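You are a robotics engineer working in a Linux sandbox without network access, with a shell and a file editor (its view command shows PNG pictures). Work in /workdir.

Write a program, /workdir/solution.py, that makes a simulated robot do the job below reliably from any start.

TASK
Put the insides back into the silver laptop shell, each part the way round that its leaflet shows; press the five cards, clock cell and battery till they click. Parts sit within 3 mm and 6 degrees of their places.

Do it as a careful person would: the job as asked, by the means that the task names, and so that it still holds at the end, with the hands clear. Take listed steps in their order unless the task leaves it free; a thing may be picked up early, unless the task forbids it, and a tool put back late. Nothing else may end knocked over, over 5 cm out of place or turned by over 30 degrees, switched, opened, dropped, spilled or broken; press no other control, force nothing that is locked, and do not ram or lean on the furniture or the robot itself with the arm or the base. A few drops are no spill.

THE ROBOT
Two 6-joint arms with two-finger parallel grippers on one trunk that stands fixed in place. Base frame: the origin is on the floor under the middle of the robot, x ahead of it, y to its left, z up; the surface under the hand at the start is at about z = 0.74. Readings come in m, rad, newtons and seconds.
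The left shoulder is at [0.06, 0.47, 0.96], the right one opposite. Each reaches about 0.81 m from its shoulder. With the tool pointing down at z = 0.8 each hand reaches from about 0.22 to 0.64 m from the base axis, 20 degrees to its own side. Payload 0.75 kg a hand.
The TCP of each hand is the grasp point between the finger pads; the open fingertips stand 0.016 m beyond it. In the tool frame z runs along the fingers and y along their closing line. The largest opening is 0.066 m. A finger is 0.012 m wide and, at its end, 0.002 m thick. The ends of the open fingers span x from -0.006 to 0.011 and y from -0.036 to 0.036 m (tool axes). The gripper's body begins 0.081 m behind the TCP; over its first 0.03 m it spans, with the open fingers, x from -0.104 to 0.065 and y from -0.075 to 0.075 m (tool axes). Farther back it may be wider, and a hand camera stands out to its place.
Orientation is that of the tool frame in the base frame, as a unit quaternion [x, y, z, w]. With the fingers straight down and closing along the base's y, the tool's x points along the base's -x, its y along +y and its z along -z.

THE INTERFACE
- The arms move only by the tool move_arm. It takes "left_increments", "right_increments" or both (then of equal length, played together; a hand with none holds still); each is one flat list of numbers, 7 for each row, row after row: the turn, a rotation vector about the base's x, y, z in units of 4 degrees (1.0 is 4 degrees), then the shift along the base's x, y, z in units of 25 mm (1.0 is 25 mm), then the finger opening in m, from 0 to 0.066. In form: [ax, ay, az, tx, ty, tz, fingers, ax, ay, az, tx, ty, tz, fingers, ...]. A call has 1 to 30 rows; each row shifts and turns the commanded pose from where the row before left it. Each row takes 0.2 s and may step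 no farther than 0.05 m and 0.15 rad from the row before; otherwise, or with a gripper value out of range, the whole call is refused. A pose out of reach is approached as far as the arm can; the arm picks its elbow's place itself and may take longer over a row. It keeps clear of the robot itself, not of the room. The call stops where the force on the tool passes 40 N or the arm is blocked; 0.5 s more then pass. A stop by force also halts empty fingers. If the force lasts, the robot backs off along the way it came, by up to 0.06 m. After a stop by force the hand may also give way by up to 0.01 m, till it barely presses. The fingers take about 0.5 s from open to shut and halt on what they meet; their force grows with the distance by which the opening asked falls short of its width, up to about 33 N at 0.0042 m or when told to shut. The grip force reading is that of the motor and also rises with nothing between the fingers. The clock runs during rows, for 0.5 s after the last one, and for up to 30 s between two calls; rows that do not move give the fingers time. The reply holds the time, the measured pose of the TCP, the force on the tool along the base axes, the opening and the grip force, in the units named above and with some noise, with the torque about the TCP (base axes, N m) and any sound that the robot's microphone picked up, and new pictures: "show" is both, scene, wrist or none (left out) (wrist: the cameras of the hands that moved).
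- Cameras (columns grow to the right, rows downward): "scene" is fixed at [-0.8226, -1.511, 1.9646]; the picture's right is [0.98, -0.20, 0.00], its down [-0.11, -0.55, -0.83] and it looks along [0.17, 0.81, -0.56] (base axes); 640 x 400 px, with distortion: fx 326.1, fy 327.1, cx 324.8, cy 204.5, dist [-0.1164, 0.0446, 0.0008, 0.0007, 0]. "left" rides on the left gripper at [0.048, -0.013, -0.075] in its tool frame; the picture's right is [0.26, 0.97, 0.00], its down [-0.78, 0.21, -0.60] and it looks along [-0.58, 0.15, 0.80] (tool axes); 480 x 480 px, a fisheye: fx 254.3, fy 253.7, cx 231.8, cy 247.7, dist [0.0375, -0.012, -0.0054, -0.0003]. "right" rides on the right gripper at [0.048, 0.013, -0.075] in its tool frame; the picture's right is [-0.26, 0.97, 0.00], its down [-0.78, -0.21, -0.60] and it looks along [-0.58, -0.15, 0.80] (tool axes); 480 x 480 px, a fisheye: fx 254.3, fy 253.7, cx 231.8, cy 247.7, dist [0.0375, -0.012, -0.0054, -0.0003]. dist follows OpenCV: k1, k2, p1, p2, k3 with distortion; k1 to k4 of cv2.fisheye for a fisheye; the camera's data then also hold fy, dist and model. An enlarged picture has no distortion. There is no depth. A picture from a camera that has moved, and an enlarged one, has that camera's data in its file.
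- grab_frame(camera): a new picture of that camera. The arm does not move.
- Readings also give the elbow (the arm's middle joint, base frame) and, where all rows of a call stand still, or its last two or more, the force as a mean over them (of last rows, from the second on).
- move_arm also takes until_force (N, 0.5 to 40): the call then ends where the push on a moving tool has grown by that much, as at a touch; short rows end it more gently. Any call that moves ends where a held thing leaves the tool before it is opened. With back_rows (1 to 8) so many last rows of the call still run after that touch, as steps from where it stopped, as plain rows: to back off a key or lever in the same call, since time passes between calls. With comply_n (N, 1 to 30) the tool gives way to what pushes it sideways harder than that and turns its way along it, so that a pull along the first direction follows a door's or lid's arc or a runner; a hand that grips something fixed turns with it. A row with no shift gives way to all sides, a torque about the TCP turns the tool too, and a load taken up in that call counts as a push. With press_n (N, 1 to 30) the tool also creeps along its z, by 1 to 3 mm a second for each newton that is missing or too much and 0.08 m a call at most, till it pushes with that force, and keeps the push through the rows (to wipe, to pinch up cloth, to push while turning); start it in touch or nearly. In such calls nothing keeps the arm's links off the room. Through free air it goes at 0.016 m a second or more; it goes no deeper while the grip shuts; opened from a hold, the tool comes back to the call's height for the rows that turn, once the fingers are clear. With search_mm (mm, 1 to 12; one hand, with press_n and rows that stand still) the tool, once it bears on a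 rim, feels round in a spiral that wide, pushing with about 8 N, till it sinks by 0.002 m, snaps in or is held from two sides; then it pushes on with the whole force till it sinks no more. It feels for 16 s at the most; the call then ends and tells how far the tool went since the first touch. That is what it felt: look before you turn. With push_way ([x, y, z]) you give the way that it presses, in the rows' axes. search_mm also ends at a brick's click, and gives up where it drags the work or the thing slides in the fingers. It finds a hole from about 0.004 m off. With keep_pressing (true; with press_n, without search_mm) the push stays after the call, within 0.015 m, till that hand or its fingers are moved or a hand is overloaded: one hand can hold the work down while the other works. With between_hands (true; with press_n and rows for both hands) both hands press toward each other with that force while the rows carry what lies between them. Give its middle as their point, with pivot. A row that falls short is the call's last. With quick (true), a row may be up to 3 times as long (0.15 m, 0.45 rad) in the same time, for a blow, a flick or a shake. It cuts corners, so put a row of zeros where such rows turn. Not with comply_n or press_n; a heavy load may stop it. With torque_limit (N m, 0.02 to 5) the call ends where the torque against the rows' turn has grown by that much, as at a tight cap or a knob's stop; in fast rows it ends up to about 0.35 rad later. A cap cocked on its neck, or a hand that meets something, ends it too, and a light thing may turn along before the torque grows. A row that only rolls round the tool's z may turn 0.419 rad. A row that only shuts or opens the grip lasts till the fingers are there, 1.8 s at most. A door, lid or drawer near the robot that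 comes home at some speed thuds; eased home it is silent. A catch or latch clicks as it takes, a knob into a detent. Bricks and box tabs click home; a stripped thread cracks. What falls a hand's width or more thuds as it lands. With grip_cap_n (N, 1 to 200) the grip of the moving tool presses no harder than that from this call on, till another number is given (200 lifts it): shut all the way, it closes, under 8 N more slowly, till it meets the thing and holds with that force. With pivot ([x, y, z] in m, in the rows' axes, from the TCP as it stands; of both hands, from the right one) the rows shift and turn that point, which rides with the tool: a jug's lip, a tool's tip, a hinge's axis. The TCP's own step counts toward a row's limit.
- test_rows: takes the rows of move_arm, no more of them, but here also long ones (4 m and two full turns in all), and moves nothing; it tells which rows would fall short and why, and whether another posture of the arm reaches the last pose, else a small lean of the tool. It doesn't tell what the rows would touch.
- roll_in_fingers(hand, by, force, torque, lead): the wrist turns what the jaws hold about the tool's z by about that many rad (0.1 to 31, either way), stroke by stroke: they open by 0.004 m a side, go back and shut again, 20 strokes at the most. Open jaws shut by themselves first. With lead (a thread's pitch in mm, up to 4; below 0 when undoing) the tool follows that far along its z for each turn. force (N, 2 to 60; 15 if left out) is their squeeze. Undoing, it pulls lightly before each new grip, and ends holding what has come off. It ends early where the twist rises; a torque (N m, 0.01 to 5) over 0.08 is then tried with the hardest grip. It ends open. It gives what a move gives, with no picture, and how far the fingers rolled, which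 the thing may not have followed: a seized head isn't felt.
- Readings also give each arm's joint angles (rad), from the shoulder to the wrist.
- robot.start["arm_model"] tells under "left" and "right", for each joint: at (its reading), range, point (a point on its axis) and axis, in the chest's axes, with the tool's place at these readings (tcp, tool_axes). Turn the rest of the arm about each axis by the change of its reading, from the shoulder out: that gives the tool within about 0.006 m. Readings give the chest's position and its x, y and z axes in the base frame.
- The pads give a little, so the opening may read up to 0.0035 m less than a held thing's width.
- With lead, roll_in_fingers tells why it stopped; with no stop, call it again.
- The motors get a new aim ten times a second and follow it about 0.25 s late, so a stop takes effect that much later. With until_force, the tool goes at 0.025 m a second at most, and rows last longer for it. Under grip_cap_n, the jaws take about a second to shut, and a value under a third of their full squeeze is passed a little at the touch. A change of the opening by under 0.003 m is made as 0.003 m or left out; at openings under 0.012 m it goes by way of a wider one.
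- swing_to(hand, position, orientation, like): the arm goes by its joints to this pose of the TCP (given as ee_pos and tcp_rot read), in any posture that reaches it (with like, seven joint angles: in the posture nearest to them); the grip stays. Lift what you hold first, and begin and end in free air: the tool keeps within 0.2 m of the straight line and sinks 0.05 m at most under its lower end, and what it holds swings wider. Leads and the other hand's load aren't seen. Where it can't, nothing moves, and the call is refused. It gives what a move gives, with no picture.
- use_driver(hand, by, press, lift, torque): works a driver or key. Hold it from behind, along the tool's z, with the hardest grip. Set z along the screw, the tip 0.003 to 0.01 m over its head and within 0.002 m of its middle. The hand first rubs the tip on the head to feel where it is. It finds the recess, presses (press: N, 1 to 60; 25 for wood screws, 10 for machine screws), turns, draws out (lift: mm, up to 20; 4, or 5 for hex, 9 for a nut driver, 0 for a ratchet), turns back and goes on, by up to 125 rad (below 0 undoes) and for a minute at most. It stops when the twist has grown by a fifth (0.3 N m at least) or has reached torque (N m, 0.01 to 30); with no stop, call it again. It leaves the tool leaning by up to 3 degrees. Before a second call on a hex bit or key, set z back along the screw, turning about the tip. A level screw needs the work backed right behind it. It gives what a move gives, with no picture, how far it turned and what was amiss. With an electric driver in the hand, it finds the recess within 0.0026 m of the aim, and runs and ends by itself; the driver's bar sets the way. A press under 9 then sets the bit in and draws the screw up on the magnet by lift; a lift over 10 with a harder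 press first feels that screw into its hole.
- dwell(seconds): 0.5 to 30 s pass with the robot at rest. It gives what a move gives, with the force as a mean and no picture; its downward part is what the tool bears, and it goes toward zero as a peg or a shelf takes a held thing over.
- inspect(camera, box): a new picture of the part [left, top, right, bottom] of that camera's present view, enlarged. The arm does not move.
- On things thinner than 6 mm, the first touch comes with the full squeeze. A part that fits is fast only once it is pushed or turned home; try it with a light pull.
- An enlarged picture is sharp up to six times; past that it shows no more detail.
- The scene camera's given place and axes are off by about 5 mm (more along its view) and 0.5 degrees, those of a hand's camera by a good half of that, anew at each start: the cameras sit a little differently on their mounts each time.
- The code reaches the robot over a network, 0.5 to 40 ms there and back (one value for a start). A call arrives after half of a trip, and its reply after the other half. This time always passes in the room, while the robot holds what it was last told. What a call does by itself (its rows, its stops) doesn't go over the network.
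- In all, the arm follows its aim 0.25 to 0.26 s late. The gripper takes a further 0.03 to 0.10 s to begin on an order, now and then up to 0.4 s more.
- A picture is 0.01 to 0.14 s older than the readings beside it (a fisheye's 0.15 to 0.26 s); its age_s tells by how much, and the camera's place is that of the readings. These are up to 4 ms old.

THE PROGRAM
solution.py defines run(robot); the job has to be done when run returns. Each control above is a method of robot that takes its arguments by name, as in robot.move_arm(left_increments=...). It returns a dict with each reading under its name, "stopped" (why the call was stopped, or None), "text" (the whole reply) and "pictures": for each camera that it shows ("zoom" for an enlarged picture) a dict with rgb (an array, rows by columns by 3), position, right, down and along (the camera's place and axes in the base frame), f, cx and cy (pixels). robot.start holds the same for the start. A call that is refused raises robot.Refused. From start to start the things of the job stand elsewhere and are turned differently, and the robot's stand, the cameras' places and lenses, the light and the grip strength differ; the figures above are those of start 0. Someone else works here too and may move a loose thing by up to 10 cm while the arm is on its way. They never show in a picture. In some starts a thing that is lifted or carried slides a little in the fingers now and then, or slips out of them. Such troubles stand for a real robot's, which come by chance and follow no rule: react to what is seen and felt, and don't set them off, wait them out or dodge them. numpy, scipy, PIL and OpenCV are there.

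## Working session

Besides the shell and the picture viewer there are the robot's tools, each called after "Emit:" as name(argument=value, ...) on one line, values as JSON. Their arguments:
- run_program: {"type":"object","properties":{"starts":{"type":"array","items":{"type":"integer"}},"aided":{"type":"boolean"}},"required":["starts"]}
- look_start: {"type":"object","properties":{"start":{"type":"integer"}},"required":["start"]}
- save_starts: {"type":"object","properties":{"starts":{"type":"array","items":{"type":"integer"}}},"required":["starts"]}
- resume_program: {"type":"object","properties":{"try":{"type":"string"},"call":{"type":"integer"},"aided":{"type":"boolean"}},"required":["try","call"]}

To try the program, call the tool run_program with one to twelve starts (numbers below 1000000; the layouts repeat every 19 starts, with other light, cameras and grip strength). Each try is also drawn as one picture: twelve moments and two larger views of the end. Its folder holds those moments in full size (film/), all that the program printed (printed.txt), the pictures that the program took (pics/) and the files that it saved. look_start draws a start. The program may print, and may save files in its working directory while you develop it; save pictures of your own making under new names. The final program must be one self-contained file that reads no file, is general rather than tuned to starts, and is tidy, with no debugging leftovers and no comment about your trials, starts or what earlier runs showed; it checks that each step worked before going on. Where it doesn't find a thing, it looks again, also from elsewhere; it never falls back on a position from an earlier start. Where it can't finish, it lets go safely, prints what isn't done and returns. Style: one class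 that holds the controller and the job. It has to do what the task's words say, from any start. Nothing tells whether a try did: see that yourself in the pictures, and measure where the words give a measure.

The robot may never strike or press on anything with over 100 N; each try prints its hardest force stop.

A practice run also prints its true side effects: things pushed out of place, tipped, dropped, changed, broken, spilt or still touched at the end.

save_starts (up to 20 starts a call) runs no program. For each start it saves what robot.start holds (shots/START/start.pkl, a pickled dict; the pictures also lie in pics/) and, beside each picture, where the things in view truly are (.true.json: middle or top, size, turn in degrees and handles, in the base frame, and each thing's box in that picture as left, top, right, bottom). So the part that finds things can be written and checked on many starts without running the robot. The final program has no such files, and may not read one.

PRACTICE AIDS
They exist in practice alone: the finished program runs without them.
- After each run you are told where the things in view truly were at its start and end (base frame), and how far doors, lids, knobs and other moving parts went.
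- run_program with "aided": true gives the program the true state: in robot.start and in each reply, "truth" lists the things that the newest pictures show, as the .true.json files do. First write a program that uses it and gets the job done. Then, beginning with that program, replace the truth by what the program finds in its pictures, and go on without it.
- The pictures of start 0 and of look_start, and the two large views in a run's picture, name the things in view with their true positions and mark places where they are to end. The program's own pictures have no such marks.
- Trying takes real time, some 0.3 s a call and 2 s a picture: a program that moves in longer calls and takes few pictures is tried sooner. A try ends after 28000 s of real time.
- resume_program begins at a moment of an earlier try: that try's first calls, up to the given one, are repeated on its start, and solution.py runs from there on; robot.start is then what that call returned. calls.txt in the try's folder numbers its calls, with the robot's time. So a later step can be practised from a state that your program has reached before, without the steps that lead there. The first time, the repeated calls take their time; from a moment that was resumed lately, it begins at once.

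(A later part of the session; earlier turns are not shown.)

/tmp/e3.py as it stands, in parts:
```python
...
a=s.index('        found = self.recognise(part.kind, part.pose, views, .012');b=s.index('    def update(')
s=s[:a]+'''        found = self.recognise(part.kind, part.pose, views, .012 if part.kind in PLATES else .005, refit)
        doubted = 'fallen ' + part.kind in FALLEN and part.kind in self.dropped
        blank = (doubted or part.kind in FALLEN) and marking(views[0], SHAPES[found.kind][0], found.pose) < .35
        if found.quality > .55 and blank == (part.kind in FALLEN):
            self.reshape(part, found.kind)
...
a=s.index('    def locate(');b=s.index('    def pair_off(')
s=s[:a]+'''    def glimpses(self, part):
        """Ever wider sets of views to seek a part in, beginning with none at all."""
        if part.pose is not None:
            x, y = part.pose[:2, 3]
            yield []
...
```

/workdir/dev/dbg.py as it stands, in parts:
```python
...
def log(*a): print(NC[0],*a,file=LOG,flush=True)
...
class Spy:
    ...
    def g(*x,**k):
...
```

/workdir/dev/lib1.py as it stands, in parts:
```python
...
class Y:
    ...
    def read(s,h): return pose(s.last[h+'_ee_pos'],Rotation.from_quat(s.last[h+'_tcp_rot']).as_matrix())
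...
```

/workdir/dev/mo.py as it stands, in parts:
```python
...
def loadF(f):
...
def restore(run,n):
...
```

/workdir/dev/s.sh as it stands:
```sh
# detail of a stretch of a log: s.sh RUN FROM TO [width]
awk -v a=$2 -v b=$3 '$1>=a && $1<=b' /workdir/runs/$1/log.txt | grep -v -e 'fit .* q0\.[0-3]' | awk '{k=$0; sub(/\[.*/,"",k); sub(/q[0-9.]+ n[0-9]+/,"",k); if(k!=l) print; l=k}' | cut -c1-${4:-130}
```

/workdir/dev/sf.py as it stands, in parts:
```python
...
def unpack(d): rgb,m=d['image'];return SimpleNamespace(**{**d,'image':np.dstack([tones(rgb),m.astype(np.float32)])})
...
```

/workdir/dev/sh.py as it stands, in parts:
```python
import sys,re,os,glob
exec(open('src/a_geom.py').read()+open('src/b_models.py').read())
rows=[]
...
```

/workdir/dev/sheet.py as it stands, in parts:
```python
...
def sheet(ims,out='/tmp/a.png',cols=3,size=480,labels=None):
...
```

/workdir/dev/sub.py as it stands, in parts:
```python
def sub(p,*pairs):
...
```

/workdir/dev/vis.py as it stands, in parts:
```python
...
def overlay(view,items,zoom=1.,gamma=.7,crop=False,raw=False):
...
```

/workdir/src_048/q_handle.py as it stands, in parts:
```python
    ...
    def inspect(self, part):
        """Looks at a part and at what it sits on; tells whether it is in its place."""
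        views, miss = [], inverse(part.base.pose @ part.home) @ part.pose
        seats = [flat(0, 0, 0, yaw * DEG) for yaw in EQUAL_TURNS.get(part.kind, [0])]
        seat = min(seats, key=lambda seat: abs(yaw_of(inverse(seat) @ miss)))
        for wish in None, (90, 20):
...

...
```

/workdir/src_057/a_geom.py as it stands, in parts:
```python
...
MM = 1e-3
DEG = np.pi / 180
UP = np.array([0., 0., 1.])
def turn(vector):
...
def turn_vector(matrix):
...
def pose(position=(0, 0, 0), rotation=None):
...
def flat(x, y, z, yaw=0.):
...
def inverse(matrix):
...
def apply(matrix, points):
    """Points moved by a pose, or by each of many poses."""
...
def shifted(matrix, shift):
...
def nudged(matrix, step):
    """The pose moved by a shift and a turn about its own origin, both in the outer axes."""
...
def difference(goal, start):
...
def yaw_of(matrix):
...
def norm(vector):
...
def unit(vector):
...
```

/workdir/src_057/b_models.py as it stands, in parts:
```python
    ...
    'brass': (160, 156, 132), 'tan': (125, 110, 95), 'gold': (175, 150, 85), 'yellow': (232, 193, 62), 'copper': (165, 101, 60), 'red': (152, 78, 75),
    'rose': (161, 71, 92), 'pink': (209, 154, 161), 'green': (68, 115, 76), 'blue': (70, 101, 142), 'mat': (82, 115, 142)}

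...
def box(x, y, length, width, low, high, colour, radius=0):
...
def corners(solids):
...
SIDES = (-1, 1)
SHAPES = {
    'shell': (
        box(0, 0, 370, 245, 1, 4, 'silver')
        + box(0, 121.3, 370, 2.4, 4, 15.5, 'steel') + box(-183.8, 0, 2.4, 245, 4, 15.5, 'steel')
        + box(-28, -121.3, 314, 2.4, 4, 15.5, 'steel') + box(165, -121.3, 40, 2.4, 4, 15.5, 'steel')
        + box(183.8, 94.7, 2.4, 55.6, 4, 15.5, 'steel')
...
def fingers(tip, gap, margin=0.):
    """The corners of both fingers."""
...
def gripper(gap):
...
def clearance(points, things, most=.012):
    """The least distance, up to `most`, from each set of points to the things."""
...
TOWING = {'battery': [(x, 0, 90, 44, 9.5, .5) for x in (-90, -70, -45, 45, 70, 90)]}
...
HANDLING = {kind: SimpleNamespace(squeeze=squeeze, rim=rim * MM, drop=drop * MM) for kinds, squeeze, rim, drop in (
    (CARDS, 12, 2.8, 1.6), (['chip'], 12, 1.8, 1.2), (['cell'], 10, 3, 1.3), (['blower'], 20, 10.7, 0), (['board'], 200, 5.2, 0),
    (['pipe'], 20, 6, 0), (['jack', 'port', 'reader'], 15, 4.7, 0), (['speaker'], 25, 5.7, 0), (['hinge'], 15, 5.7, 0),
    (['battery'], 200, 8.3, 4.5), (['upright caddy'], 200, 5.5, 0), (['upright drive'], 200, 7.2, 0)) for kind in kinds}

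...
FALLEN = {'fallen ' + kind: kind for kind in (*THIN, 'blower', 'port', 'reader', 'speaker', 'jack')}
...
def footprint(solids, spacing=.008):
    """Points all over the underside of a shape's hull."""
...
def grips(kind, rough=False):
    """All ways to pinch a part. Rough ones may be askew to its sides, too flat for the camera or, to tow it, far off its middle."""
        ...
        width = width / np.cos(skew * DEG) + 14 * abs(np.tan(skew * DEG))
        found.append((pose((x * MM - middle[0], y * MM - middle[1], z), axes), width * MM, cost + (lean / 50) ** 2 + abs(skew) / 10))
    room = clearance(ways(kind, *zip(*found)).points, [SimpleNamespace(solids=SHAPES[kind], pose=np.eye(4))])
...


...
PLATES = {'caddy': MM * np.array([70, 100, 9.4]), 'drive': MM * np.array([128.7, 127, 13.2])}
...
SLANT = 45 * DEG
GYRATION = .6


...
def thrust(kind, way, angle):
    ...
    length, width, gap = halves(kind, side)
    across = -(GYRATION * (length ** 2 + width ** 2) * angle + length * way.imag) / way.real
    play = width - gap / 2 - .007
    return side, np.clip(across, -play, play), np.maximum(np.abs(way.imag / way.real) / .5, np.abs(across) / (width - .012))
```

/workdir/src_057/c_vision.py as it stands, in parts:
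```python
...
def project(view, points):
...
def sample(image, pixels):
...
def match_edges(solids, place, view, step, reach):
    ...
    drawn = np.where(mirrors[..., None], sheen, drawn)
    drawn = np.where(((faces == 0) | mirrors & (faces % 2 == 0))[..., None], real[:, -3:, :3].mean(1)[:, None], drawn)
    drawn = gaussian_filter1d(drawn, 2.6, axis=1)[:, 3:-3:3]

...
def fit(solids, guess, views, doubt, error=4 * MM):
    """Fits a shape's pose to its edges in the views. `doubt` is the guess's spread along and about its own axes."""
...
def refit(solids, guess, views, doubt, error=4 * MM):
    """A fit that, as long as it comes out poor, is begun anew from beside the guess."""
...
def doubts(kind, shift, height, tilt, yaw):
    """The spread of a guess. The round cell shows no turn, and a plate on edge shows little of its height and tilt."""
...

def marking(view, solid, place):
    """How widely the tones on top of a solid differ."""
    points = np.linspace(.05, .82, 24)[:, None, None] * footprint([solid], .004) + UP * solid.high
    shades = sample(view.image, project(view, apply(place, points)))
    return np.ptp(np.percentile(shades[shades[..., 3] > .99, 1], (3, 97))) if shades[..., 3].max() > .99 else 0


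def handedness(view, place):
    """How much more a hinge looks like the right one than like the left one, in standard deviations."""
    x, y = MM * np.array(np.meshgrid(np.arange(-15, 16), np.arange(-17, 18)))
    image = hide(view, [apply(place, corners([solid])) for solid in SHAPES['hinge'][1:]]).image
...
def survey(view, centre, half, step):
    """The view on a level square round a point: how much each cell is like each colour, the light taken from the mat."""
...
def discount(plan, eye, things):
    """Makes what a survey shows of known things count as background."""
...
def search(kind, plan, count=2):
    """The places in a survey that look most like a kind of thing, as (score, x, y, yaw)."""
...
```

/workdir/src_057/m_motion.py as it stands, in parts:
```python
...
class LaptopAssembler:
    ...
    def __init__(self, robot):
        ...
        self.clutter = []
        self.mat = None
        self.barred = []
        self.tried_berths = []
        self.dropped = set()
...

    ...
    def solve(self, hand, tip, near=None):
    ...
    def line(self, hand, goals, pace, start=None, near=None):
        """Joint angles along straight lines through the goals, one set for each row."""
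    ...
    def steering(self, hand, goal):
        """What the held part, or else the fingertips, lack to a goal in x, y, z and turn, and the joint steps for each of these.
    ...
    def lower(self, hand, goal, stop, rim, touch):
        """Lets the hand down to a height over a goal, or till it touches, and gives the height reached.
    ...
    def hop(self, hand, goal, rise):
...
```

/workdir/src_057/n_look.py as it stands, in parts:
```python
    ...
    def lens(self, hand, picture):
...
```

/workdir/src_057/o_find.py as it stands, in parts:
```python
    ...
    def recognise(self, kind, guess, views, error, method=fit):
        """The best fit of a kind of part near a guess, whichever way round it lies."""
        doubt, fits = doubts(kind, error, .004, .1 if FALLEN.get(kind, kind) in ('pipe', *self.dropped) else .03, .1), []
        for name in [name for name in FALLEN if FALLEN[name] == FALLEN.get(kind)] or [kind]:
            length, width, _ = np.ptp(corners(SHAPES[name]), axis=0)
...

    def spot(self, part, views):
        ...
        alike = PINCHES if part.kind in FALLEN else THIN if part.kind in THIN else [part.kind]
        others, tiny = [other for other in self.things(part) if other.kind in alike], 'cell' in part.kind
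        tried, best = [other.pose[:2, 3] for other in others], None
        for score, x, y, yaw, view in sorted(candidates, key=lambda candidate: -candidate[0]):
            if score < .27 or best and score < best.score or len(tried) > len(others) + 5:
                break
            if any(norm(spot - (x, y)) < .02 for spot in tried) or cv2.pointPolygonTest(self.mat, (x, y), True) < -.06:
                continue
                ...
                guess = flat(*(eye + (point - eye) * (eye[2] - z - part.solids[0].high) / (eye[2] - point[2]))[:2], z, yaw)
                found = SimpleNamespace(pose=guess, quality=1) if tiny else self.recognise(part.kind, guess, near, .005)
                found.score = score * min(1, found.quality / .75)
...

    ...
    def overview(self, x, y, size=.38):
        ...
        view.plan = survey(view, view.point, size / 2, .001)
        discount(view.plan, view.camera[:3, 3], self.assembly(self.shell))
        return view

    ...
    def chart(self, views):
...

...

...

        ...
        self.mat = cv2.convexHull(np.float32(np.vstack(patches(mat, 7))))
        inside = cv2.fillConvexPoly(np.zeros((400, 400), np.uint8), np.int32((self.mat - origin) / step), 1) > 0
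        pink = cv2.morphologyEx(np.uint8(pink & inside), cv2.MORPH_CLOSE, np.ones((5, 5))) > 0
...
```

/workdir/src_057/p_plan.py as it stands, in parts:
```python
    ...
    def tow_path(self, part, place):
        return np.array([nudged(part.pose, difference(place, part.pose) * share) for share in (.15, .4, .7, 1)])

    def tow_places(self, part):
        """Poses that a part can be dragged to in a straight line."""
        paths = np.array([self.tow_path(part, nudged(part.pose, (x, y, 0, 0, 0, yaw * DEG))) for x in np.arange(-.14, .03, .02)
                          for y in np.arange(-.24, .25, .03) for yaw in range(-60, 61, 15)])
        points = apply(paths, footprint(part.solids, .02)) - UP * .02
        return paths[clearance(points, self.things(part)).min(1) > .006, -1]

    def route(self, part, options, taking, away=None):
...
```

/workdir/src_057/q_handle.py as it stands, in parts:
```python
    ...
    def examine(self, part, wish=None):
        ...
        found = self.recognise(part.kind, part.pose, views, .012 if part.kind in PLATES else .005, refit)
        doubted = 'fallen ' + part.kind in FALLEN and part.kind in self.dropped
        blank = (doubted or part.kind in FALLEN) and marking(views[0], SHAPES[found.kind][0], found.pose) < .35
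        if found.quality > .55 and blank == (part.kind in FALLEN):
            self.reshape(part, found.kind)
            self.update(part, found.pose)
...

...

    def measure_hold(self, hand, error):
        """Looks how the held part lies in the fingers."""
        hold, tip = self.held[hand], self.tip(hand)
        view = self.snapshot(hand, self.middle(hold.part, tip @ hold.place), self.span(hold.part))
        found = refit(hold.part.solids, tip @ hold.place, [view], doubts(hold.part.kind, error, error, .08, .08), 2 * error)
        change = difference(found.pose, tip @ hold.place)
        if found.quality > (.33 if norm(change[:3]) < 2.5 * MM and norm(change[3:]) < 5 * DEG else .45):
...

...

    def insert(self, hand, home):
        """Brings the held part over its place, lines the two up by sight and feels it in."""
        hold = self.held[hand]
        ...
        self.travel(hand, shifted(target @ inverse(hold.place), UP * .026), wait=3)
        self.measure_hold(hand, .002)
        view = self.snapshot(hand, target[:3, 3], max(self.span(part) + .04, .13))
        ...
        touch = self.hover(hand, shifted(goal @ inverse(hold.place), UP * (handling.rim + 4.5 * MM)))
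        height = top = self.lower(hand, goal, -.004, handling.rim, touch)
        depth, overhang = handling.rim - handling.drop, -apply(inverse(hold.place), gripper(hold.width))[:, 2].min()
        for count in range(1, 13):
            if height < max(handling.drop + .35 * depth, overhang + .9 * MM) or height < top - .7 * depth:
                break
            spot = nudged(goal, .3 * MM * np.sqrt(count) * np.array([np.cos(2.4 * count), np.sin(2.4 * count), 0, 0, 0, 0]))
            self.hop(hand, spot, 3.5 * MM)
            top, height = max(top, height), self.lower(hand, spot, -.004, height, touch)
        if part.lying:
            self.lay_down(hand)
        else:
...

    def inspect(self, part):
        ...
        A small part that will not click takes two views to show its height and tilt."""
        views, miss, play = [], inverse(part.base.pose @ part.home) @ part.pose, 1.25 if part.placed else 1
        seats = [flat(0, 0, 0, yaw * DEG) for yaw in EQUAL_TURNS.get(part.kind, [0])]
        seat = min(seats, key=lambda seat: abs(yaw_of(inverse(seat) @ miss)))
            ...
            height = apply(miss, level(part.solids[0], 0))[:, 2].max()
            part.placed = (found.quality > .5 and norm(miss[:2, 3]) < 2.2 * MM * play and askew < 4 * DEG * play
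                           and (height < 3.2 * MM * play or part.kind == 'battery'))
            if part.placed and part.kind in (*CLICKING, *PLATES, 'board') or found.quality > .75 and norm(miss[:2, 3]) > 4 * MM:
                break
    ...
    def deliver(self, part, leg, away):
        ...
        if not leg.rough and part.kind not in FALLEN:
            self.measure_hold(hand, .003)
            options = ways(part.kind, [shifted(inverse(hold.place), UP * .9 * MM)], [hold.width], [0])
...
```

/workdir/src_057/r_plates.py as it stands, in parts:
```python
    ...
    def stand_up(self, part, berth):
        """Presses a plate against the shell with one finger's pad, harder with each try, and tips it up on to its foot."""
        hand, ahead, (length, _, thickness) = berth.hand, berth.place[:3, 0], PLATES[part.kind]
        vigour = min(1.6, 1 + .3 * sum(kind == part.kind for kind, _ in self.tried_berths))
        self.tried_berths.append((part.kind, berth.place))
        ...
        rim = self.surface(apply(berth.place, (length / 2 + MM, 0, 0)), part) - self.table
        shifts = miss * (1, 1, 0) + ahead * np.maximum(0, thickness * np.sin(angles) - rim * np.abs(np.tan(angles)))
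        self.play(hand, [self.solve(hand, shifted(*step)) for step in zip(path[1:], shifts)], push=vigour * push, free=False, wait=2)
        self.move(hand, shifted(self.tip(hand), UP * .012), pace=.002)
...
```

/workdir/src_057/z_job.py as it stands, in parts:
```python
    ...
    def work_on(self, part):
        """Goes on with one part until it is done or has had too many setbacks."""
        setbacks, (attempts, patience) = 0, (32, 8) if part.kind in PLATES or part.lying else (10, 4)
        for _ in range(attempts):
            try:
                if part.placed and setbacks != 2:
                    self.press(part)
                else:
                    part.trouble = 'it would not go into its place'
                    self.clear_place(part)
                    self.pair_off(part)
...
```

View /tmp/a.png

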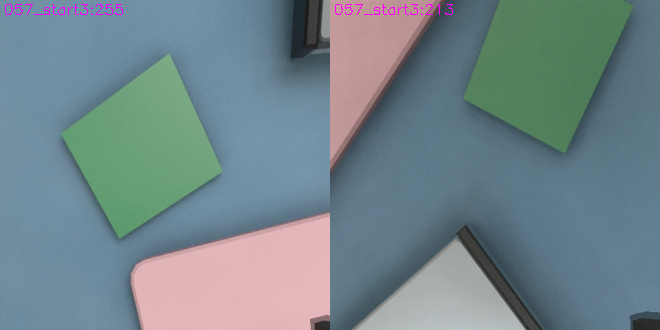

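```bash
cd /workdir; cat > dev/fr2.py <<'EOF'
__name__='x';exec(open('dev/mo.py').read())
V,n,shell,truth=loadF('runs/057_start3/V0253.pkl');a=restore('runs/057_start3',253)
for v in V:
    v.plan=survey(v,v.point,.19,.001);discount(v.plan,v.camera[:3,3],a.assembly(a.shell))
p=[p for p in a.parts if 'radio' in p.kind][0];a.reshape(p,'fallen radio')
r=a.recognise
def rec(k,g,v,e,*x):
    f=r(k,g,v,e,*x);print(k,g[:3,3]*1e3,yaw_of(g)/DEG,'->',f.pose[:3,3]*1e3,turn_vector(f.pose)/DEG,f.quality,f.count,len(v));return f
a.recognise=rec
print(a.spot(p,V),a.dropped,a.table)
for q in a.parts:
    if q.pose is not None: print(q.kind,q.pose[:3,3]*1e3)
EOF
python3 dev/fr2.py
```

```text
fallen radio [ 376.11 -475.53  740.74] -78.75 -> [ 386.22 -473.11  741.65] [ -0.85  -0.89 -82.6 ] 0.5792682926829269 95 3
True {'blower', 'radio'} 0.7407411147699493
jack [ 304.18 -226.81  741.99]
board [335.26  25.91 748.54]
chip [ 530.38 -460.49  753.83]
pipe [482.19 284.73 738.95]
memory [ 533.78 -330.07  754.92]
memory [ 535.19 -265.27  754.75]
cell [ 440.28 -390.43  754.24]
modem [ 441.91 -327.62  754.54]
fallen radio [ 386.22 -473.11  741.65]
storage [ 536.13 -392.86  754.58]
port [ 637.35 -451.98  741.56]
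reader [ 272.65 -477.2   740.51]
caddy [375.61 433.32 740.91]
drive [ 292.36 -332.71  740.44]
speaker [ 531.46 -168.72  742.61]
speaker [647.46 265.89 740.18]
battery [553.16  28.16 740.77]
hinge [554.21 483.29 741.49]
hinge [681.46 351.82 741.24]
```

```bash
cd /workdir; cat >> dev/fr2.py <<'EOF'
exec(open('dev/sw.py').read())
point=np.array([.376,-.4755,.748])
near=sorted((o for o in V if np.abs(project(o,point)-240).max()<220),key=lambda o:unit(point-o.camera[:3,3])[2])[:3]
g=flat(.37611,-.47553,.7407,-78.75*DEG);ims=[]
for v in near:
    f=fit(p.solids,g,[v],doubts(p.kind,.005,.004,.1,.1),.005);print(f.pose[:3,3]*1e3,turn_vector(f.pose)/DEG,f.quality,f.count)
    ims+=[overlay(v,[(p.solids,g)],crop=True,raw=False),overlay(v,[(p.solids,p.pose)],crop=True,raw=False)]
sheet(ims,cols=6,size=300,labels=list('abcdef'))
EOF
python3 dev/fr2.py | tail -3
```

```text
[ 385.84 -472.88  740.02] [ -0.85   0.37 -80.94] 0.3272727272727274 18
[ 376.17 -476.26  741.14] [ -0.09  -0.55 -76.68] 0.7037037037037037 38
[ 377.9  -475.18  740.66] [ -0.71  -0.22 -76.2 ] 0.6545454545454547 36
```

View /tmp/a.png

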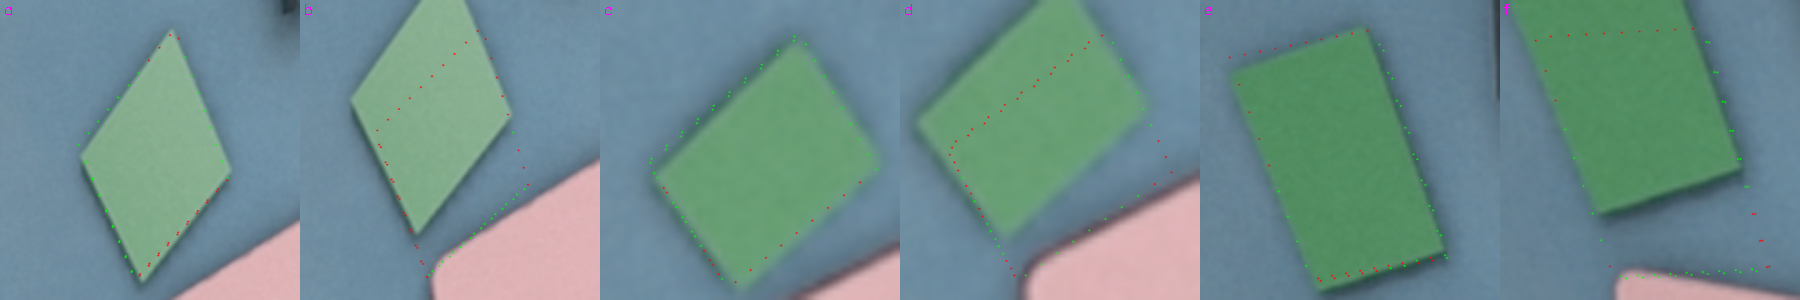

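```bash
cd /workdir; bash dev/s.sh 057_start13 1205 1262 170 | grep -v -e '  fit' -e hop | head -30; cat > dev/rg.py <<'EOF'
# regression of fit(): old = stored pose, new = current source
__name__='x';exec(open('dev/sf.py').read())
import random,collections
src=open('src/c_vision.py').read()
old=dict(globals());exec(open('src_057/c_vision.py').read(),old)
random.seed(1);fs=random.sample(sorted(glob.glob('runs/05[67]_start*/fit*.pkl')),int(sys.argv[1]));S=collections.defaultdict(list)
for f in fs:
    N,k,V,solids,guess,P,doubt,error=pickle.load(open(f,'rb'));V=[unpack(v) for v in V]
    a,b=old['fit'](solids,guess,V,doubt,error),fit(solids,guess,V,doubt,error);d=difference(a.pose,b.pose)
    if max(a.quality,b.quality)>.5:
        S[k].append((a.quality,b.quality,norm(d[:3])*1e3))
        if abs(a.quality-b.quality)>.15: print(f,k,'%.2f %.2f %.1f'%S[k][-1])
for k,v in S.items(): v=np.array(v);print(k,len(v),'q %.3f %.3f'%tuple(v[:,:2].mean(0)),'d med %.2f max %.1f'%(np.median(v[:,2]),v[:,2].max()))
EOF
python3 - <<'EOF'
exec(open('dev/sub.py').read())
sub('src/c_vision.py',"real[:, -3:, :3].mean(1)[:, None], drawn)","np.median(real[:, -reach:, :3], 1)[:, None], drawn)")
EOF
time python3 dev/rg.py 900; python3 dev/fr2.py | head -2
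```

```text
1211    inspect speaker True [0.3 -0.5 0.1 | -0.2 0.3 0.0][0.2 -0.4 0.0 | 0.0 0.0 -0.0]
1211 STATE speaker t=2350 cpu=186
1214   at [540.9 -74.2 2.4 | -0.1 -0.4 -24.7] ([0.444, 0.056, 0.75], 90.0, 0) ([0.539, -0.073, 0.746], -25.0, 0)
1214    route speaker cinf left w24 tip[-0.   0.7  6.9] lean36 
1214    route speaker cinf left w36 tip[0.4 0.6 6.9] lean36 
1214  > make_room speaker
1214 STATE battery t=2360 cpu=193
1217   at [616.4 80.5 2.9 | -0.2 -0.5 -95.1] ([0.614, 0.081, 0.749], -95.0, 0)
1217    route battery c8.1 left w49 tip[-89.    0.3  12.4] lean36 RELAY [496.4 200.5 2.9 | -0.1 -0.5 -80.1] TOW
1217  > pick battery
1224    lower h -1.7 miss [-0.6 -0.7  1.7  0.1] bear 2.6/5.4
1225    lower h -2.4 miss [ 2.6 -0.1  2.4  2.2] bear 2.1/5.4
1226    pinch gap 47.3 F 32.5
1230 STATE speaker t=2399 cpu=195
1232   at [540.8 -74.3 2.6 | -0.1 -0.4 -24.7] ([0.444, 0.056, 0.75], 90.0, 0) ([0.539, -0.073, 0.746], -25.0, 0)
1232    route speaker cinf left w24 tip[-0.   0.7  6.9] lean36 
1232    route speaker cinf left w36 tip[0.4 0.6 6.9] lean36 
1232  > make_room speaker
1232   SETBACK in make_room there is no way to bring it to its place
1232 LETGO RuntimeError: there is no way to bring it to its place
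1232  > follow_shell
1234 STATE speaker t=2413 cpu=202
1236   at [541.2 -74.2 2.5 | -0.1 -0.5 -24.7] ([0.444, 0.056, 0.75], 90.0, 0) ([0.539, -0.073, 0.746], -25.0, 0)
1236    route speaker cinf left w24 tip[-0.   0.7  6.9] lean36 
1236    route speaker cinf left w36 tip[0.4 0.6 6.9] lean36 
1236  > make_room speaker
1236   SETBACK in make_room there is no way to bring it to its place
1236 LETGO RuntimeError: there is no way to bring it to its place
1236  > follow_shell
1238 STATE speaker t=2426 cpu=208
runs/056_start10/fit1482_516.pkl hinge 0.63 0.32 3.9
runs/056_start11/fit0258_47.pkl chip 0.66 0.84 0.2
runs/057_start15/fit1108_355.pkl hinge 0.61 0.33 3.5
runs/056_start12/fit1589_440.pkl hinge 0.59 0.25 1.0
runs/056_start10/fit1533_569.pkl hinge 0.69 0.39 2.0
runs/056_start9/fit1365_320.pkl hinge 0.74 0.38 3.5
runs/056_start10/fit1008_170.pkl upright drive 0.53 0.28 6.4
runs/056_start8/fit0481_103.pkl radio 0.74 0.54 5.3
runs/057_start13/fit1559_613.pkl speaker 0.60 0.37 2.7
runs/057_start13/fit0829_184.pkl caddy 0.53 0.30 20.5
runs/057_start13/fit0829_178.pkl caddy 0.53 0.30 20.5
port 24 q 0.907 0.909 d med 0.03 max 0.2
? 136 q 0.824 0.826 d med 0.01 max 0.3
hinge 69 q 0.742 0.724 d med 0.02 max 3.9
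battery 22 q 0.912 0.916 d med 0.08 max 0.6
memory 15 q 0.900 0.924 d med 0.03 max 0.2
upright drive 26 q 0.616 0.613 d med 0.12 max 6.4
jack 20 q 0.846 0.861 d med 0.02 max 0.8
chip 16 q 0.823 0.859 d med 0.03 max 0.2
drive 67 q 0.785 0.787 d med 0.09 max 3.4
caddy 30 q 0.791 0.780 d med 0.33 max 20.5
reader 21 q 0.960 0.961 d med 0.03 max 0.2
modem 9 q 0.903 0.916 d med 0.02 max 0.2
radio 10 q 0.902 0.892 d med 0.04 max 5.3
pipe 37 q 0.727 0.727 d med 0.05 max 0.4
speaker 41 q 0.913 0.918 d med 0.03 max 2.7
cell 15 q 0.763 0.778 d med 0.01 max 4.4
blower 10 q 0.948 0.952 d med 0.01 max 0.3
board 9 q 0.885 0.885 d med 0.01 max 0.0
storage 16 q 0.907 0.917 d med 0.01 max 0.3
upright caddy 8 q 0.792 0.792 d med 0.05 max 3.2
fallen radio [ 376.11 -475.53  740.74] -78.75 -> [ 386.29 -473.27  741.8 ] [ -0.97  -0.7  -82.56] 0.5914634146341464 97 3
True {'blower', 'radio'} 0.7407411147699493
real	1m21.768s
user	2m30.005s
sys	0m1.294s
```

```bash
cd /workdir; cp src_057/c_vision.py src/; cat > dev/fr3.py <<'EOF'
__name__='x';exec(open('dev/mo.py').read())
a=restore('runs/057_start13',1214)
p=[p for p in a.parts if p.kind=='speaker' and not p.placed][0];o=grips('speaker');home=p.base.pose@p.home
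print(home[:3,3],np.isfinite(a.strains(home,o)).sum(1),np.isfinite(a.crowding(p,home,o)).sum())
for t in a.things(p):
    c=clearance(apply(home,o.points),[t]).max()
    if c<.003: print(t.kind,t.pose[:3,3],c,getattr(t,'placed',0))
print([(q.kind,q.placed,None if q.pose is None else np.round(q.pose[:3,3],2)) for q in a.parts if not q.placed])
EOF
python3 dev/fr3.py; bash dev/s.sh 057_start13 1085 1180 170 | grep -v -e '  fit' -e hop -e lower| head -30
```

```text
[ 0.45 -0.19  0.75] [ 0 76] 0
pad [0.   0.   0.74] -0.0035170114893726 0
[('blower', False, None), ('pipe', False, array([0.53, 0.46, 0.75])), ('speaker', False, array([ 0.54, -0.07,  0.74])), ('battery', False, array([0.62, 0.08, 0.74])), ('hinge', False, array([0.58, 0.26, 0.74])), ('hinge', False, array([0.73, 0.39, 0.74]))]
1086    inspect caddy True [0.1 -0.1 0.9 | -0.3 -0.1 -0.3][0.1 -0.0 -0.0 | 0.0 -0.0 -0.2]
1086 STATE drive t=2142 cpu=180
1088    examine drive False q0.34 [292.8 -228.7 1.4 | 0.6 -0.2 -6.7] [([0.292, -0.326, 0.747], -89.0, 0)]
1090  > spot drive
1092   at [292.2 -326.1 -1.1 | 0.2 -0.4 91.0] ([0.292, -0.326, 0.747], -89.0, 0)
1092  > stand_up drive
1100  > follow_shell
1102 STATE upright drive t=2181 cpu=182
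1104   at [288.8 -259.3 1.5 | 0.0 0.0 90.4] ([0.29, -0.258, 0.804], -89.0, 90)
1104    route upright drive c0.4 right w13 tip[ -0.    0.1 104.5] lean6 
1104  > pick upright drive
1111    pinch gap 12.2 F 33.2
1113    route upright drive c0.2 right w13 tip[ -0.5   2.5 105.6] lean7 
1113  > insert right
1159  > lay_down right
1164    inspect drive False [-19.0 0.4 0.1 | -0.3 0.9 -0.1][-19.0 0.4 0.1 | -0.3 0.9 -0.1]
1164 STATE drive t=2268 cpu=184
1166   at [351.7 -207.0 4.3 | -0.6 0.4 90.0] ([0.351, -0.206, 0.751], -90.0, 0)
1166  > nudge drive
1171    shove right 20.6 to [351.7 -186.4 4.3 | -0.6 0.4 90.0]
1173    inspect drive True [-0.4 0.8 -0.4 | -0.2 0.1 -0.0][-0.4 0.8 0.0 | 0.0 -0.0 -0.0]
1173 STATE speaker t=2282 cpu=185
1175   at [541.0 166.6 3.3 | 0.2 -0.3 -177.2] ([0.539, 0.168, 0.746], 3.0, 0) ([0.539, -0.073, 0.746], -25.0, 0)
1175    route speaker c0.8 left w24 tip[-0.   0.3  5. ] lean12 
1175  > pick speaker
```

```bash
cd /workdir; python3 - <<'EOF'
exec(open('dev/sub.py').read())
sub('src/z_job.py',
"""        setbacks, (attempts, patience) = 0, (32, 8) if part.kind in PLATES or part.lying else (10, 4)
        for _ in range(attempts):
            try:
                if part.placed and setbacks != 2:
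                    self.press(part)
                else:
                    part.trouble = 'it would not go into its place'
""",
"""        attempts, patience = (32, 8) if part.kind in PLATES or part.lying else (14, 6)
        setbacks = presses = 0
        for _ in range(attempts):
            try:
                if part.placed and presses < 2:
                    presses += 1
                    self.press(part)
                else:
                    part.trouble, presses = 'it would not go into its place', 0
""")
sub('src/b_models.py',
"'mat': (82, 115, 142)}","'mat': (82, 115, 142),\n    'slate': (112, 114, 116)}",
"(['upright caddy'], 200, 5.5, 0), (['upright drive'], 200, 7.2, 0)","(['upright caddy'], 200, 5.5, 1.8), (['upright drive'], 200, 7.2, 1.8)",
"GYRATION = .6\n","",
"""    across = -(GYRATION * (length ** 2 + width ** 2) * angle + length * way.imag) / way.real
    play = width - gap / 2 - .007
    return side, np.clip(across, -play, play), np.maximum(np.abs(way.imag / way.real) / .5, np.abs(across) / (width - .012))""",
"""    across = -((length ** 2 + width ** 2 / 3) * angle + length * way.imag) / way.real
    play = width - gap / 2 - .007
    return side, np.clip(across, -play, play), np.maximum(np.abs(way.imag) / (.005 + .1 * way.real), np.abs(across) / (width - .012))""",
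"cost + (lean / 50) ** 2 + abs(skew) / 10))","cost + (lean / 50) ** 2 + abs(skew) / 10))")
sub('src/o_find.py',
"""        discount(view.plan, view.camera[:3, 3], self.assembly(self.shell))
""","""        discount(view.plan, view.camera[:3, 3], self.assembly(self.shell) + self.bare)
""",
"""        inside = cv2.fillConvexPoly(""","""        self.bare = [SimpleNamespace(solids=box(500, side * 200, 800, 400, 0, 0, 'slate'), pose=flat(0, edge, self.table))
                     for side, edge in zip(SIDES, (self.mat[..., 1].min(), self.mat[..., 1].max()))]
        inside = cv2.fillConvexPoly(""",
"""        tried, best = [other.pose[:2, 3] for other in others], None
""","""        tried, best, beyond = [other.pose[:2, 3] for other in others], None, .06 if part.pose is None else .14
""",
"cv2.pointPolygonTest(self.mat, (x, y), True) < -.06:","cv2.pointPolygonTest(self.mat, (x, y), True) < -beyond:",
"self.recognise(part.kind, guess, near, .005)","self.recognise(part.kind, guess, near, error)",
"""        others, tiny = [other""","""        error = .003 if part.kind in FALLEN else .005
        others, tiny = [other""")
sub('src/m_motion.py',"        self.mat = None\n","        self.mat = None\n        self.bare = []\n")
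EOF
grep -n "GYRATION" src/*.py; python3 dev/fr2.py | head -2; cat dev/ce.py | head -30; cat dev/pl1.py | head -30
```

```text
fallen radio [ 376.11 -475.53  740.74] -78.75 -> [ 376.74 -475.4   739.84] [  0.29  -0.45 -75.66] 0.6580645161290322 102 3
True {'radio', 'blower'} 0.7407411147699493
exec(open('dev/off.py').read())
def loadS(r):
    f=sorted(glob.glob(r+'/V*.pkl'))[0]
    V,n,shell,truth=pickle.load(open(f,'rb'));out=[]
    for d in V:
        rgb,m=d['image'];out.append(SimpleNamespace(**{**d,'image':np.dstack([tones(rgb),m.astype(np.float32)])}))
    l=0
    for v in out: l=v.light=daylight(v.image,l)
    return out,n,shell,truth
SETS=sorted({f.rsplit('/',1)[0] for f in glob.glob('runs/*/V*.pkl')})
def setup(r):
    V,n,shell,truth=loadS(r);a=offline(int(r.split('start')[1])%19);a.shell.pose=shell;a.table=shell[2,3]
    for v in V: v.plan=survey(v,v.point,.19,.001)
    a.chart(V);return a,V
exec(open('dev/p1.py').read().split("if __name__")[0])
def show(a,p,seq):
    im=np.full((700,1600,3),255,np.uint8);draw(a,im);px=lambda q:np.int32(np.c_[.8-q[:,1],.85-q[:,0]]/.001)
    for k,P in enumerate(seq):
        cv2.polylines(im,[px(apply(P,level(p.solids[0],0)))],True,(0,0,0),1);c=px(apply(P,[(0,0,0),(.03,0,0)]));cv2.arrowedLine(im,tuple(c[0]),tuple(c[1]),(255,0,0),2);cv2.putText(im,str(k),tuple(c[0]),0,.7,(0,0,255),2)
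    return im
ims=[]
for s in map(int,sys.argv[1:]):
    a=world(s);o='%2d'%s;t=time.process_time()
    x,y=a.shell.pose[:2,3];e={0:.175,1:.235,2:.15,4:.165,5:.19,6:.205,7:.21,8:.17}.get(s,.17);a.mat[:,0,0]=np.maximum(a.mat[:,0,0],x-e)
    a.clutter[0].solids[0].high=.0135 if a.clutter else 0
    a.clutter.append(SimpleNamespace(kind='pad',solids=box(0,0,85,170,0,13.5,'pink'),pose=flat(x+.16,y+.345,.74)))
    for p in a.parts:
        if p.kind in PLATES and p.pose is not None:
            if p.kind=='drive': p.pose=p.pose@flat(0,0,0,np.pi)
            seq=[p.pose];a.stand_up=lambda p,b:seq.append(None)
            def shove(p,way):
                p.pose=way.places[-1]@inverse(way.places[0])@p.pose;seq.append(p.pose)
            def mr(p): raise RuntimeError('no way')
            a.make_room=mr
            a.shove=shove;b=a.berths(p);o+=' | %s berths %d min %.1f'%(p.kind,len(b),min([x.cost for x in b]+[99]))
            try:
                while seq[-1] is not None and len(seq)<12: a.coax(p)
                o+=' pushes %d'%(len(seq)-2)
            except RuntimeError as e: o+=' FAIL@%d %s'%(len(seq)-1,e)
            im=show(a,p,[q for q in seq if q is not None]);ims.append(cv2.resize(im[:,100:900] if p.kind=='caddy' else im[:,700:1500],None,fx=.5,fy=.5,interpolation=cv2.INTER_AREA))
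        if p.kind not in('speaker','hinge','battery'): p.pose=p.base.pose@p.home;p.placed=True
    print(o,'%.0fs'%(time.process_time()-t),flush=True)
sheet(ims,cols=4,size=400)
```

```bash
cd /workdir; python3 - <<'EOF'
exec(open('dev/sub.py').read())
sub('src/q_handle.py',
'''    def measure_hold(self, hand, error):
        """Looks how the held part lies in the fingers."""
        hold, tip = self.held[hand], self.tip(hand)
        view = self.snapshot(hand, self.middle(hold.part, tip @ hold.place), self.span(hold.part))
        found = refit(hold.part.solids, tip @ hold.place, [view], doubts(hold.part.kind, error, error, .08, .08), 2 * error)
''','''    def measure_hold(self, hand, again=False):
        """Looks how the held part lies in the fingers. Once that is known, it can only have slid between the pads."""
        hold, tip, error = self.held[hand], self.tip(hand), .002 if again else .003
        view = self.snapshot(hand, self.middle(hold.part, tip @ hold.place), self.span(hold.part))
        doubt, closing = doubts(hold.part.kind, error, error, .08, .08), np.square(hold.place[1, :3])
        if again:
            doubt = doubt * np.sqrt(np.abs(np.r_[1 - closing, closing])) + .3 * MM * np.repeat([1, 2 / self.span(hold.part)], 3)
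        found = refit(hold.part.solids, tip @ hold.place, [view], doubt, 2 * error)
''',
"self.measure_hold(hand, .002)","self.measure_hold(hand, again=True)",
"self.measure_hold(hand, .003)","self.measure_hold(hand)",
'''        height = top = self.lower(hand, goal, -.004, handling.rim, touch)
        depth, overhang = handling.rim - handling.drop, -apply(inverse(hold.place), gripper(hold.width))[:, 2].min()
        for count in range(1, 13):
            if height < max(handling.drop + .35 * depth, overhang + .9 * MM) or height < top - .7 * depth:
                break
            spot = nudged(goal, .3 * MM * np.sqrt(count) * np.array([np.cos(2.4 * count), np.sin(2.4 * count), 0, 0, 0, 0]))
            self.hop(hand, spot, 3.5 * MM)
            top, height = max(top, height), self.lower(hand, spot, -.004, height, touch)
        if part.lying:
''','''        height = self.lower(hand, goal, -.004, handling.rim, touch)
        if part.kind == 'battery':
            self.rub(hand, goal)
        else:
            self.dab(hand, goal, height, touch)
        if part.lying:
''',
'''    def insert(self, hand, home):
''','''    def dab(self, hand, goal, height, touch):
        """As long as the held part rests on a rim, sets it down again on a widening spiral."""
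        hold, top = self.held[hand], height
        handling, overhang = HANDLING[hold.part.kind], -apply(inverse(hold.place), gripper(hold.width))[:, 2].min()
        depth = handling.rim - handling.drop
        for count in range(1, 13):
            if height < max(handling.drop + .35 * depth, overhang + .9 * MM) or height < top - .7 * depth:
                break
            spot = nudged(goal, .3 * MM * np.sqrt(count) * np.array([np.cos(2.4 * count), np.sin(2.4 * count), 0, 0, 0, 0]))
            self.hop(hand, spot, 3.5 * MM)
            top, height = max(top, height), self.lower(hand, spot, -.004, height, touch)

    def rub(self, hand, goal):
        """Rubs a long part round on its rim, more firmly with each round, so that one end after the other drops in."""
        ring = np.array([turn(UP * angle)[0] for angle in np.arange(20) * np.pi / 10] + [np.zeros(3)] * 3)
        for force in (.7, 1.4, 2.1, 2.8):
            miss, _ = self.steering(hand, goal)
            if miss[2] > -2.5 * MM:
                break
            tip = shifted(self.tip(hand), (*miss[:2], 0))
            path = [self.solve(hand, shifted(tip, 1.5 * MM * ray)) for ray in ring]
            self.play(hand, path, push=force * np.cross(ring, UP) - 2 * UP, free=False)

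    def insert(self, hand, home):
''',
'''        views, miss, play = [], inverse(part.base.pose @ part.home) @ part.pose, 1.25 if part.placed else 1
''','''        views, miss = [], inverse(part.base.pose @ part.home) @ part.pose
        play = 2 if part.kind == 'battery' else 1.25 if part.placed else 1
''',
'''            part.placed = (found.quality > .5 and norm(miss[:2, 3]) < 2.2 * MM * play and askew < 4 * DEG * play
                           and (height < 3.2 * MM * play or part.kind == 'battery'))
''','''            part.placed = (found.quality > .5 and norm(miss[:2, 3]) < 2.2 * MM * play and askew < 4 * DEG * play
                           and (height < 3.2 * MM * play or part.kind == 'battery'))
''',
'''        doubted = 'fallen ' + part.kind in FALLEN and part.kind in self.dropped
        blank = (doubted or part.kind in FALLEN) and marking(views[0], SHAPES[found.kind][0], found.pose) < .35
        if found.quality > .55 and blank == (part.kind in FALLEN):
''','''        if part.kind in FALLEN:
            there = found.quality > .6 and not face_up(views[0], self.recognise(FALLEN[part.kind], found.pose, views, .003))
        else:
            doubted = 'fallen ' + part.kind in FALLEN and part.kind in self.dropped
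            there = face_up(views[0], found) if doubted else found.quality > .55
        if there:
''')
sub('src/c_vision.py',
'''def marking(view, solid, place):
    """How widely the tones on top of a solid differ."""
    points = np.linspace(.05, .82, 24)[:, None, None] * footprint([solid], .004) + UP * solid.high
    shades = sample(view.image, project(view, apply(place, points)))
    return np.ptp(np.percentile(shades[shades[..., 3] > .99, 1], (3, 97))) if shades[..., 3].max() > .99 else 0
''','''def marking(view, solid, place):
    """How widely the tones on top of a solid differ."""
    points = np.linspace(.05, .82, 24)[:, None, None] * footprint([solid], .004) + UP * solid.high
    shades = sample(view.image, project(view, apply(place, points)))
    return np.ptp(np.percentile(shades[shades[..., 3] > .99, 1], (3, 97))) if shades[..., 3].max() > .99 else 0


def face_up(view, found):
    return found.quality > .55 and marking(view, SHAPES[found.kind][0], found.pose) > .35
''')
sub('src/o_find.py',
'''        doubt, fits = doubts(kind, error, .004, .1 if FALLEN.get(kind, kind) in ('pipe', *self.dropped) else .03, .1), []
''','''        uneven = clearance(apply(guess, corners(SHAPES[kind]))[None] - UP * .03, [self.shell, *self.clutter])[0] < .003
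        doubt, fits = doubts(kind, error, .004, .1 if kind == 'pipe' or uneven and FALLEN.get(kind, kind) in self.dropped else .03, .1), []
''')
sub('src/p_plan.py',
"for share in (.15, .4, .7, 1)])","for share in np.linspace(.1, 1, 7)])",
'''        """Poses that a part can be dragged to in a straight line."""
''','''        """Poses that a part can be dragged to in a straight line, giving a wide berth to the hinges, which topple easily."""
''',
'''        return paths[clearance(points, self.things(part)).min(1) > .006, -1]
''','''        wide = clearance(points, [other for other in self.loose(part) if other.kind == 'hinge'], .025)
        return paths[(clearance(points, self.things(part)).min(1) > .006) & (wide.min(1) >= wide[:, 0]), -1]
''')
sub('src/b_models.py',
"cost + (lean / 50) ** 2 + abs(skew) / 10))","cost + (lean / 50) ** 2 + abs(skew) / (3 if kind in TOWING else 10)))")
sub('src/r_plates.py',
'''        shifts = miss * (1, 1, 0) + ahead * np.maximum(0, thickness * np.sin(angles) - rim * np.abs(np.tan(angles)))
''','''        overhang = np.maximum(0, thickness * np.sin(angles) - rim * np.abs(np.tan(angles)))
        yielding = vigour * thickness * np.interp(angles, np.radians([50, 90]), [0, .55])
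        shifts = miss * (1, 1, 0) + ahead * (overhang + yielding)
''',
'''        """Presses a plate against the shell with one finger's pad, harder with each try, and tips it up on to its foot."""
''','''        """Presses a plate against the shell with one finger's pad, harder with each try, and tips it up on to its foot.
        The foot wedges the shell aside by about half the plate's thickness."""
''',
"vigour = min(1.6, 1 + .3 * sum(","vigour = min(1.4, 1 + .2 * sum(")
EOF
cat > dev/pl2.py <<'EOF'
# offline push planning from saved states
__name__='x';exec(open('dev/mo.py').read())
import re,os
for run in sys.argv[1:]:
    if not os.path.exists(run+'/log.txt'): continue
    L=open(run+'/log.txt').read();o=run[5:]
    for kind in PLATES:
        m=re.search(r'(\d+) STATE %s t'%kind,L)
        if not m: continue
        a=restore(run,int(m[1]));vars(a).setdefault('tried_berths',[]);vars(a).setdefault('dropped',set());p=[p for p in a.parts if p.kind==kind][0];seq=[p.pose];t=time.process_time();lens=[]
        a.stand_up=lambda p,b:seq.append(None)
        def shove(p,way):
            p.pose=way.places[-1]@inverse(way.places[0])@p.pose;seq.append(p.pose);lens.append(int(1e3*norm((way.places[-1]-way.places[0])[:3,3])))
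        def mr(p): raise RuntimeError('no way')
        a.make_room=mr;a.shove=shove
        try:
            while seq[-1] is not None and len(seq)<12: a.coax(p)
            o+=' | %s %s'%(kind,lens)
        except RuntimeError as e: o+=' | %s FAIL %s %s'%(kind,lens,e)
        o+=' %.0fs'%(time.process_time()-t)
    print(o,flush=True)
EOF
(python3 dev/pl2.py runs/055_start* runs/056_start{10,11,12,3,6} > /tmp/o1 2>&1 &  python3 dev/pl2.py runs/056_start{8,9} runs/057_start1[3-7] > /tmp/o2 2>&1; wait); cat /tmp/o1 /tmp/o2
```

```text
055_start2 | caddy [153, 111] 4s | drive [35, 61, 180, 119] 36s
055_start4 | caddy [103, 160] 3s | drive [7, 144, 45, 148] 21s
056_start10 | caddy [74, 152] 4s | drive [72] 2s
056_start11 | caddy [192, 57] 4s | drive [52] 2s
056_start12 | caddy [123, 126] 4s | drive [33] 2s
056_start3 | caddy [89, 126] 4s | drive [84] 2s
056_start6 | caddy [168, 110] 4s | drive [27] 2s
056_start8 | caddy [164, 152, 156] 7s | drive [45] 2s
056_start9 | caddy [93, 171, 128] 13s | drive [76, 179] 4s
057_start13 | caddy [60, 179] 3s | drive FAIL [] the fingers have no room to push it home 0s
057_start14 | caddy [156, 128, 78] 12s | drive [72] 1s
057_start15 | caddy [95, 191] 4s | drive [39] 1s
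057_start16 | caddy [138, 52, 179] 12s | drive [51] 1s
057_start17 | caddy [194, 186] 5s | drive [63, 71, 81] 8s
```

```bash
cd /workdir; ls; wc -l src/*.py; cat dev/mk.sh; ls runs | tail -20
```

```text
__pycache__
dev
pics
runs
shots
solution.py
src
src_048
src_056
src_057
start0
   144 src/a_geom.py
   358 src/b_models.py
   296 src/c_vision.py
   249 src/m_motion.py
   102 src/n_look.py
   118 src/o_find.py
    97 src/p_plan.py
   365 src/q_handle.py
   204 src/r_plates.py
    85 src/z_job.py
  2018 total
cd /workdir; cat src/[a-z]_*.py "$@" > solution.py; python3 -m py_compile solution.py && wc -l solution.py
054_start19
054_start2
054_start4
054_start6
055_start2
055_start4
056_start10
056_start11
056_start12
056_start3
056_start6
056_start8
056_start9
057_start1
057_start13
057_start14
057_start15
057_start16
057_start17
057_start3
```

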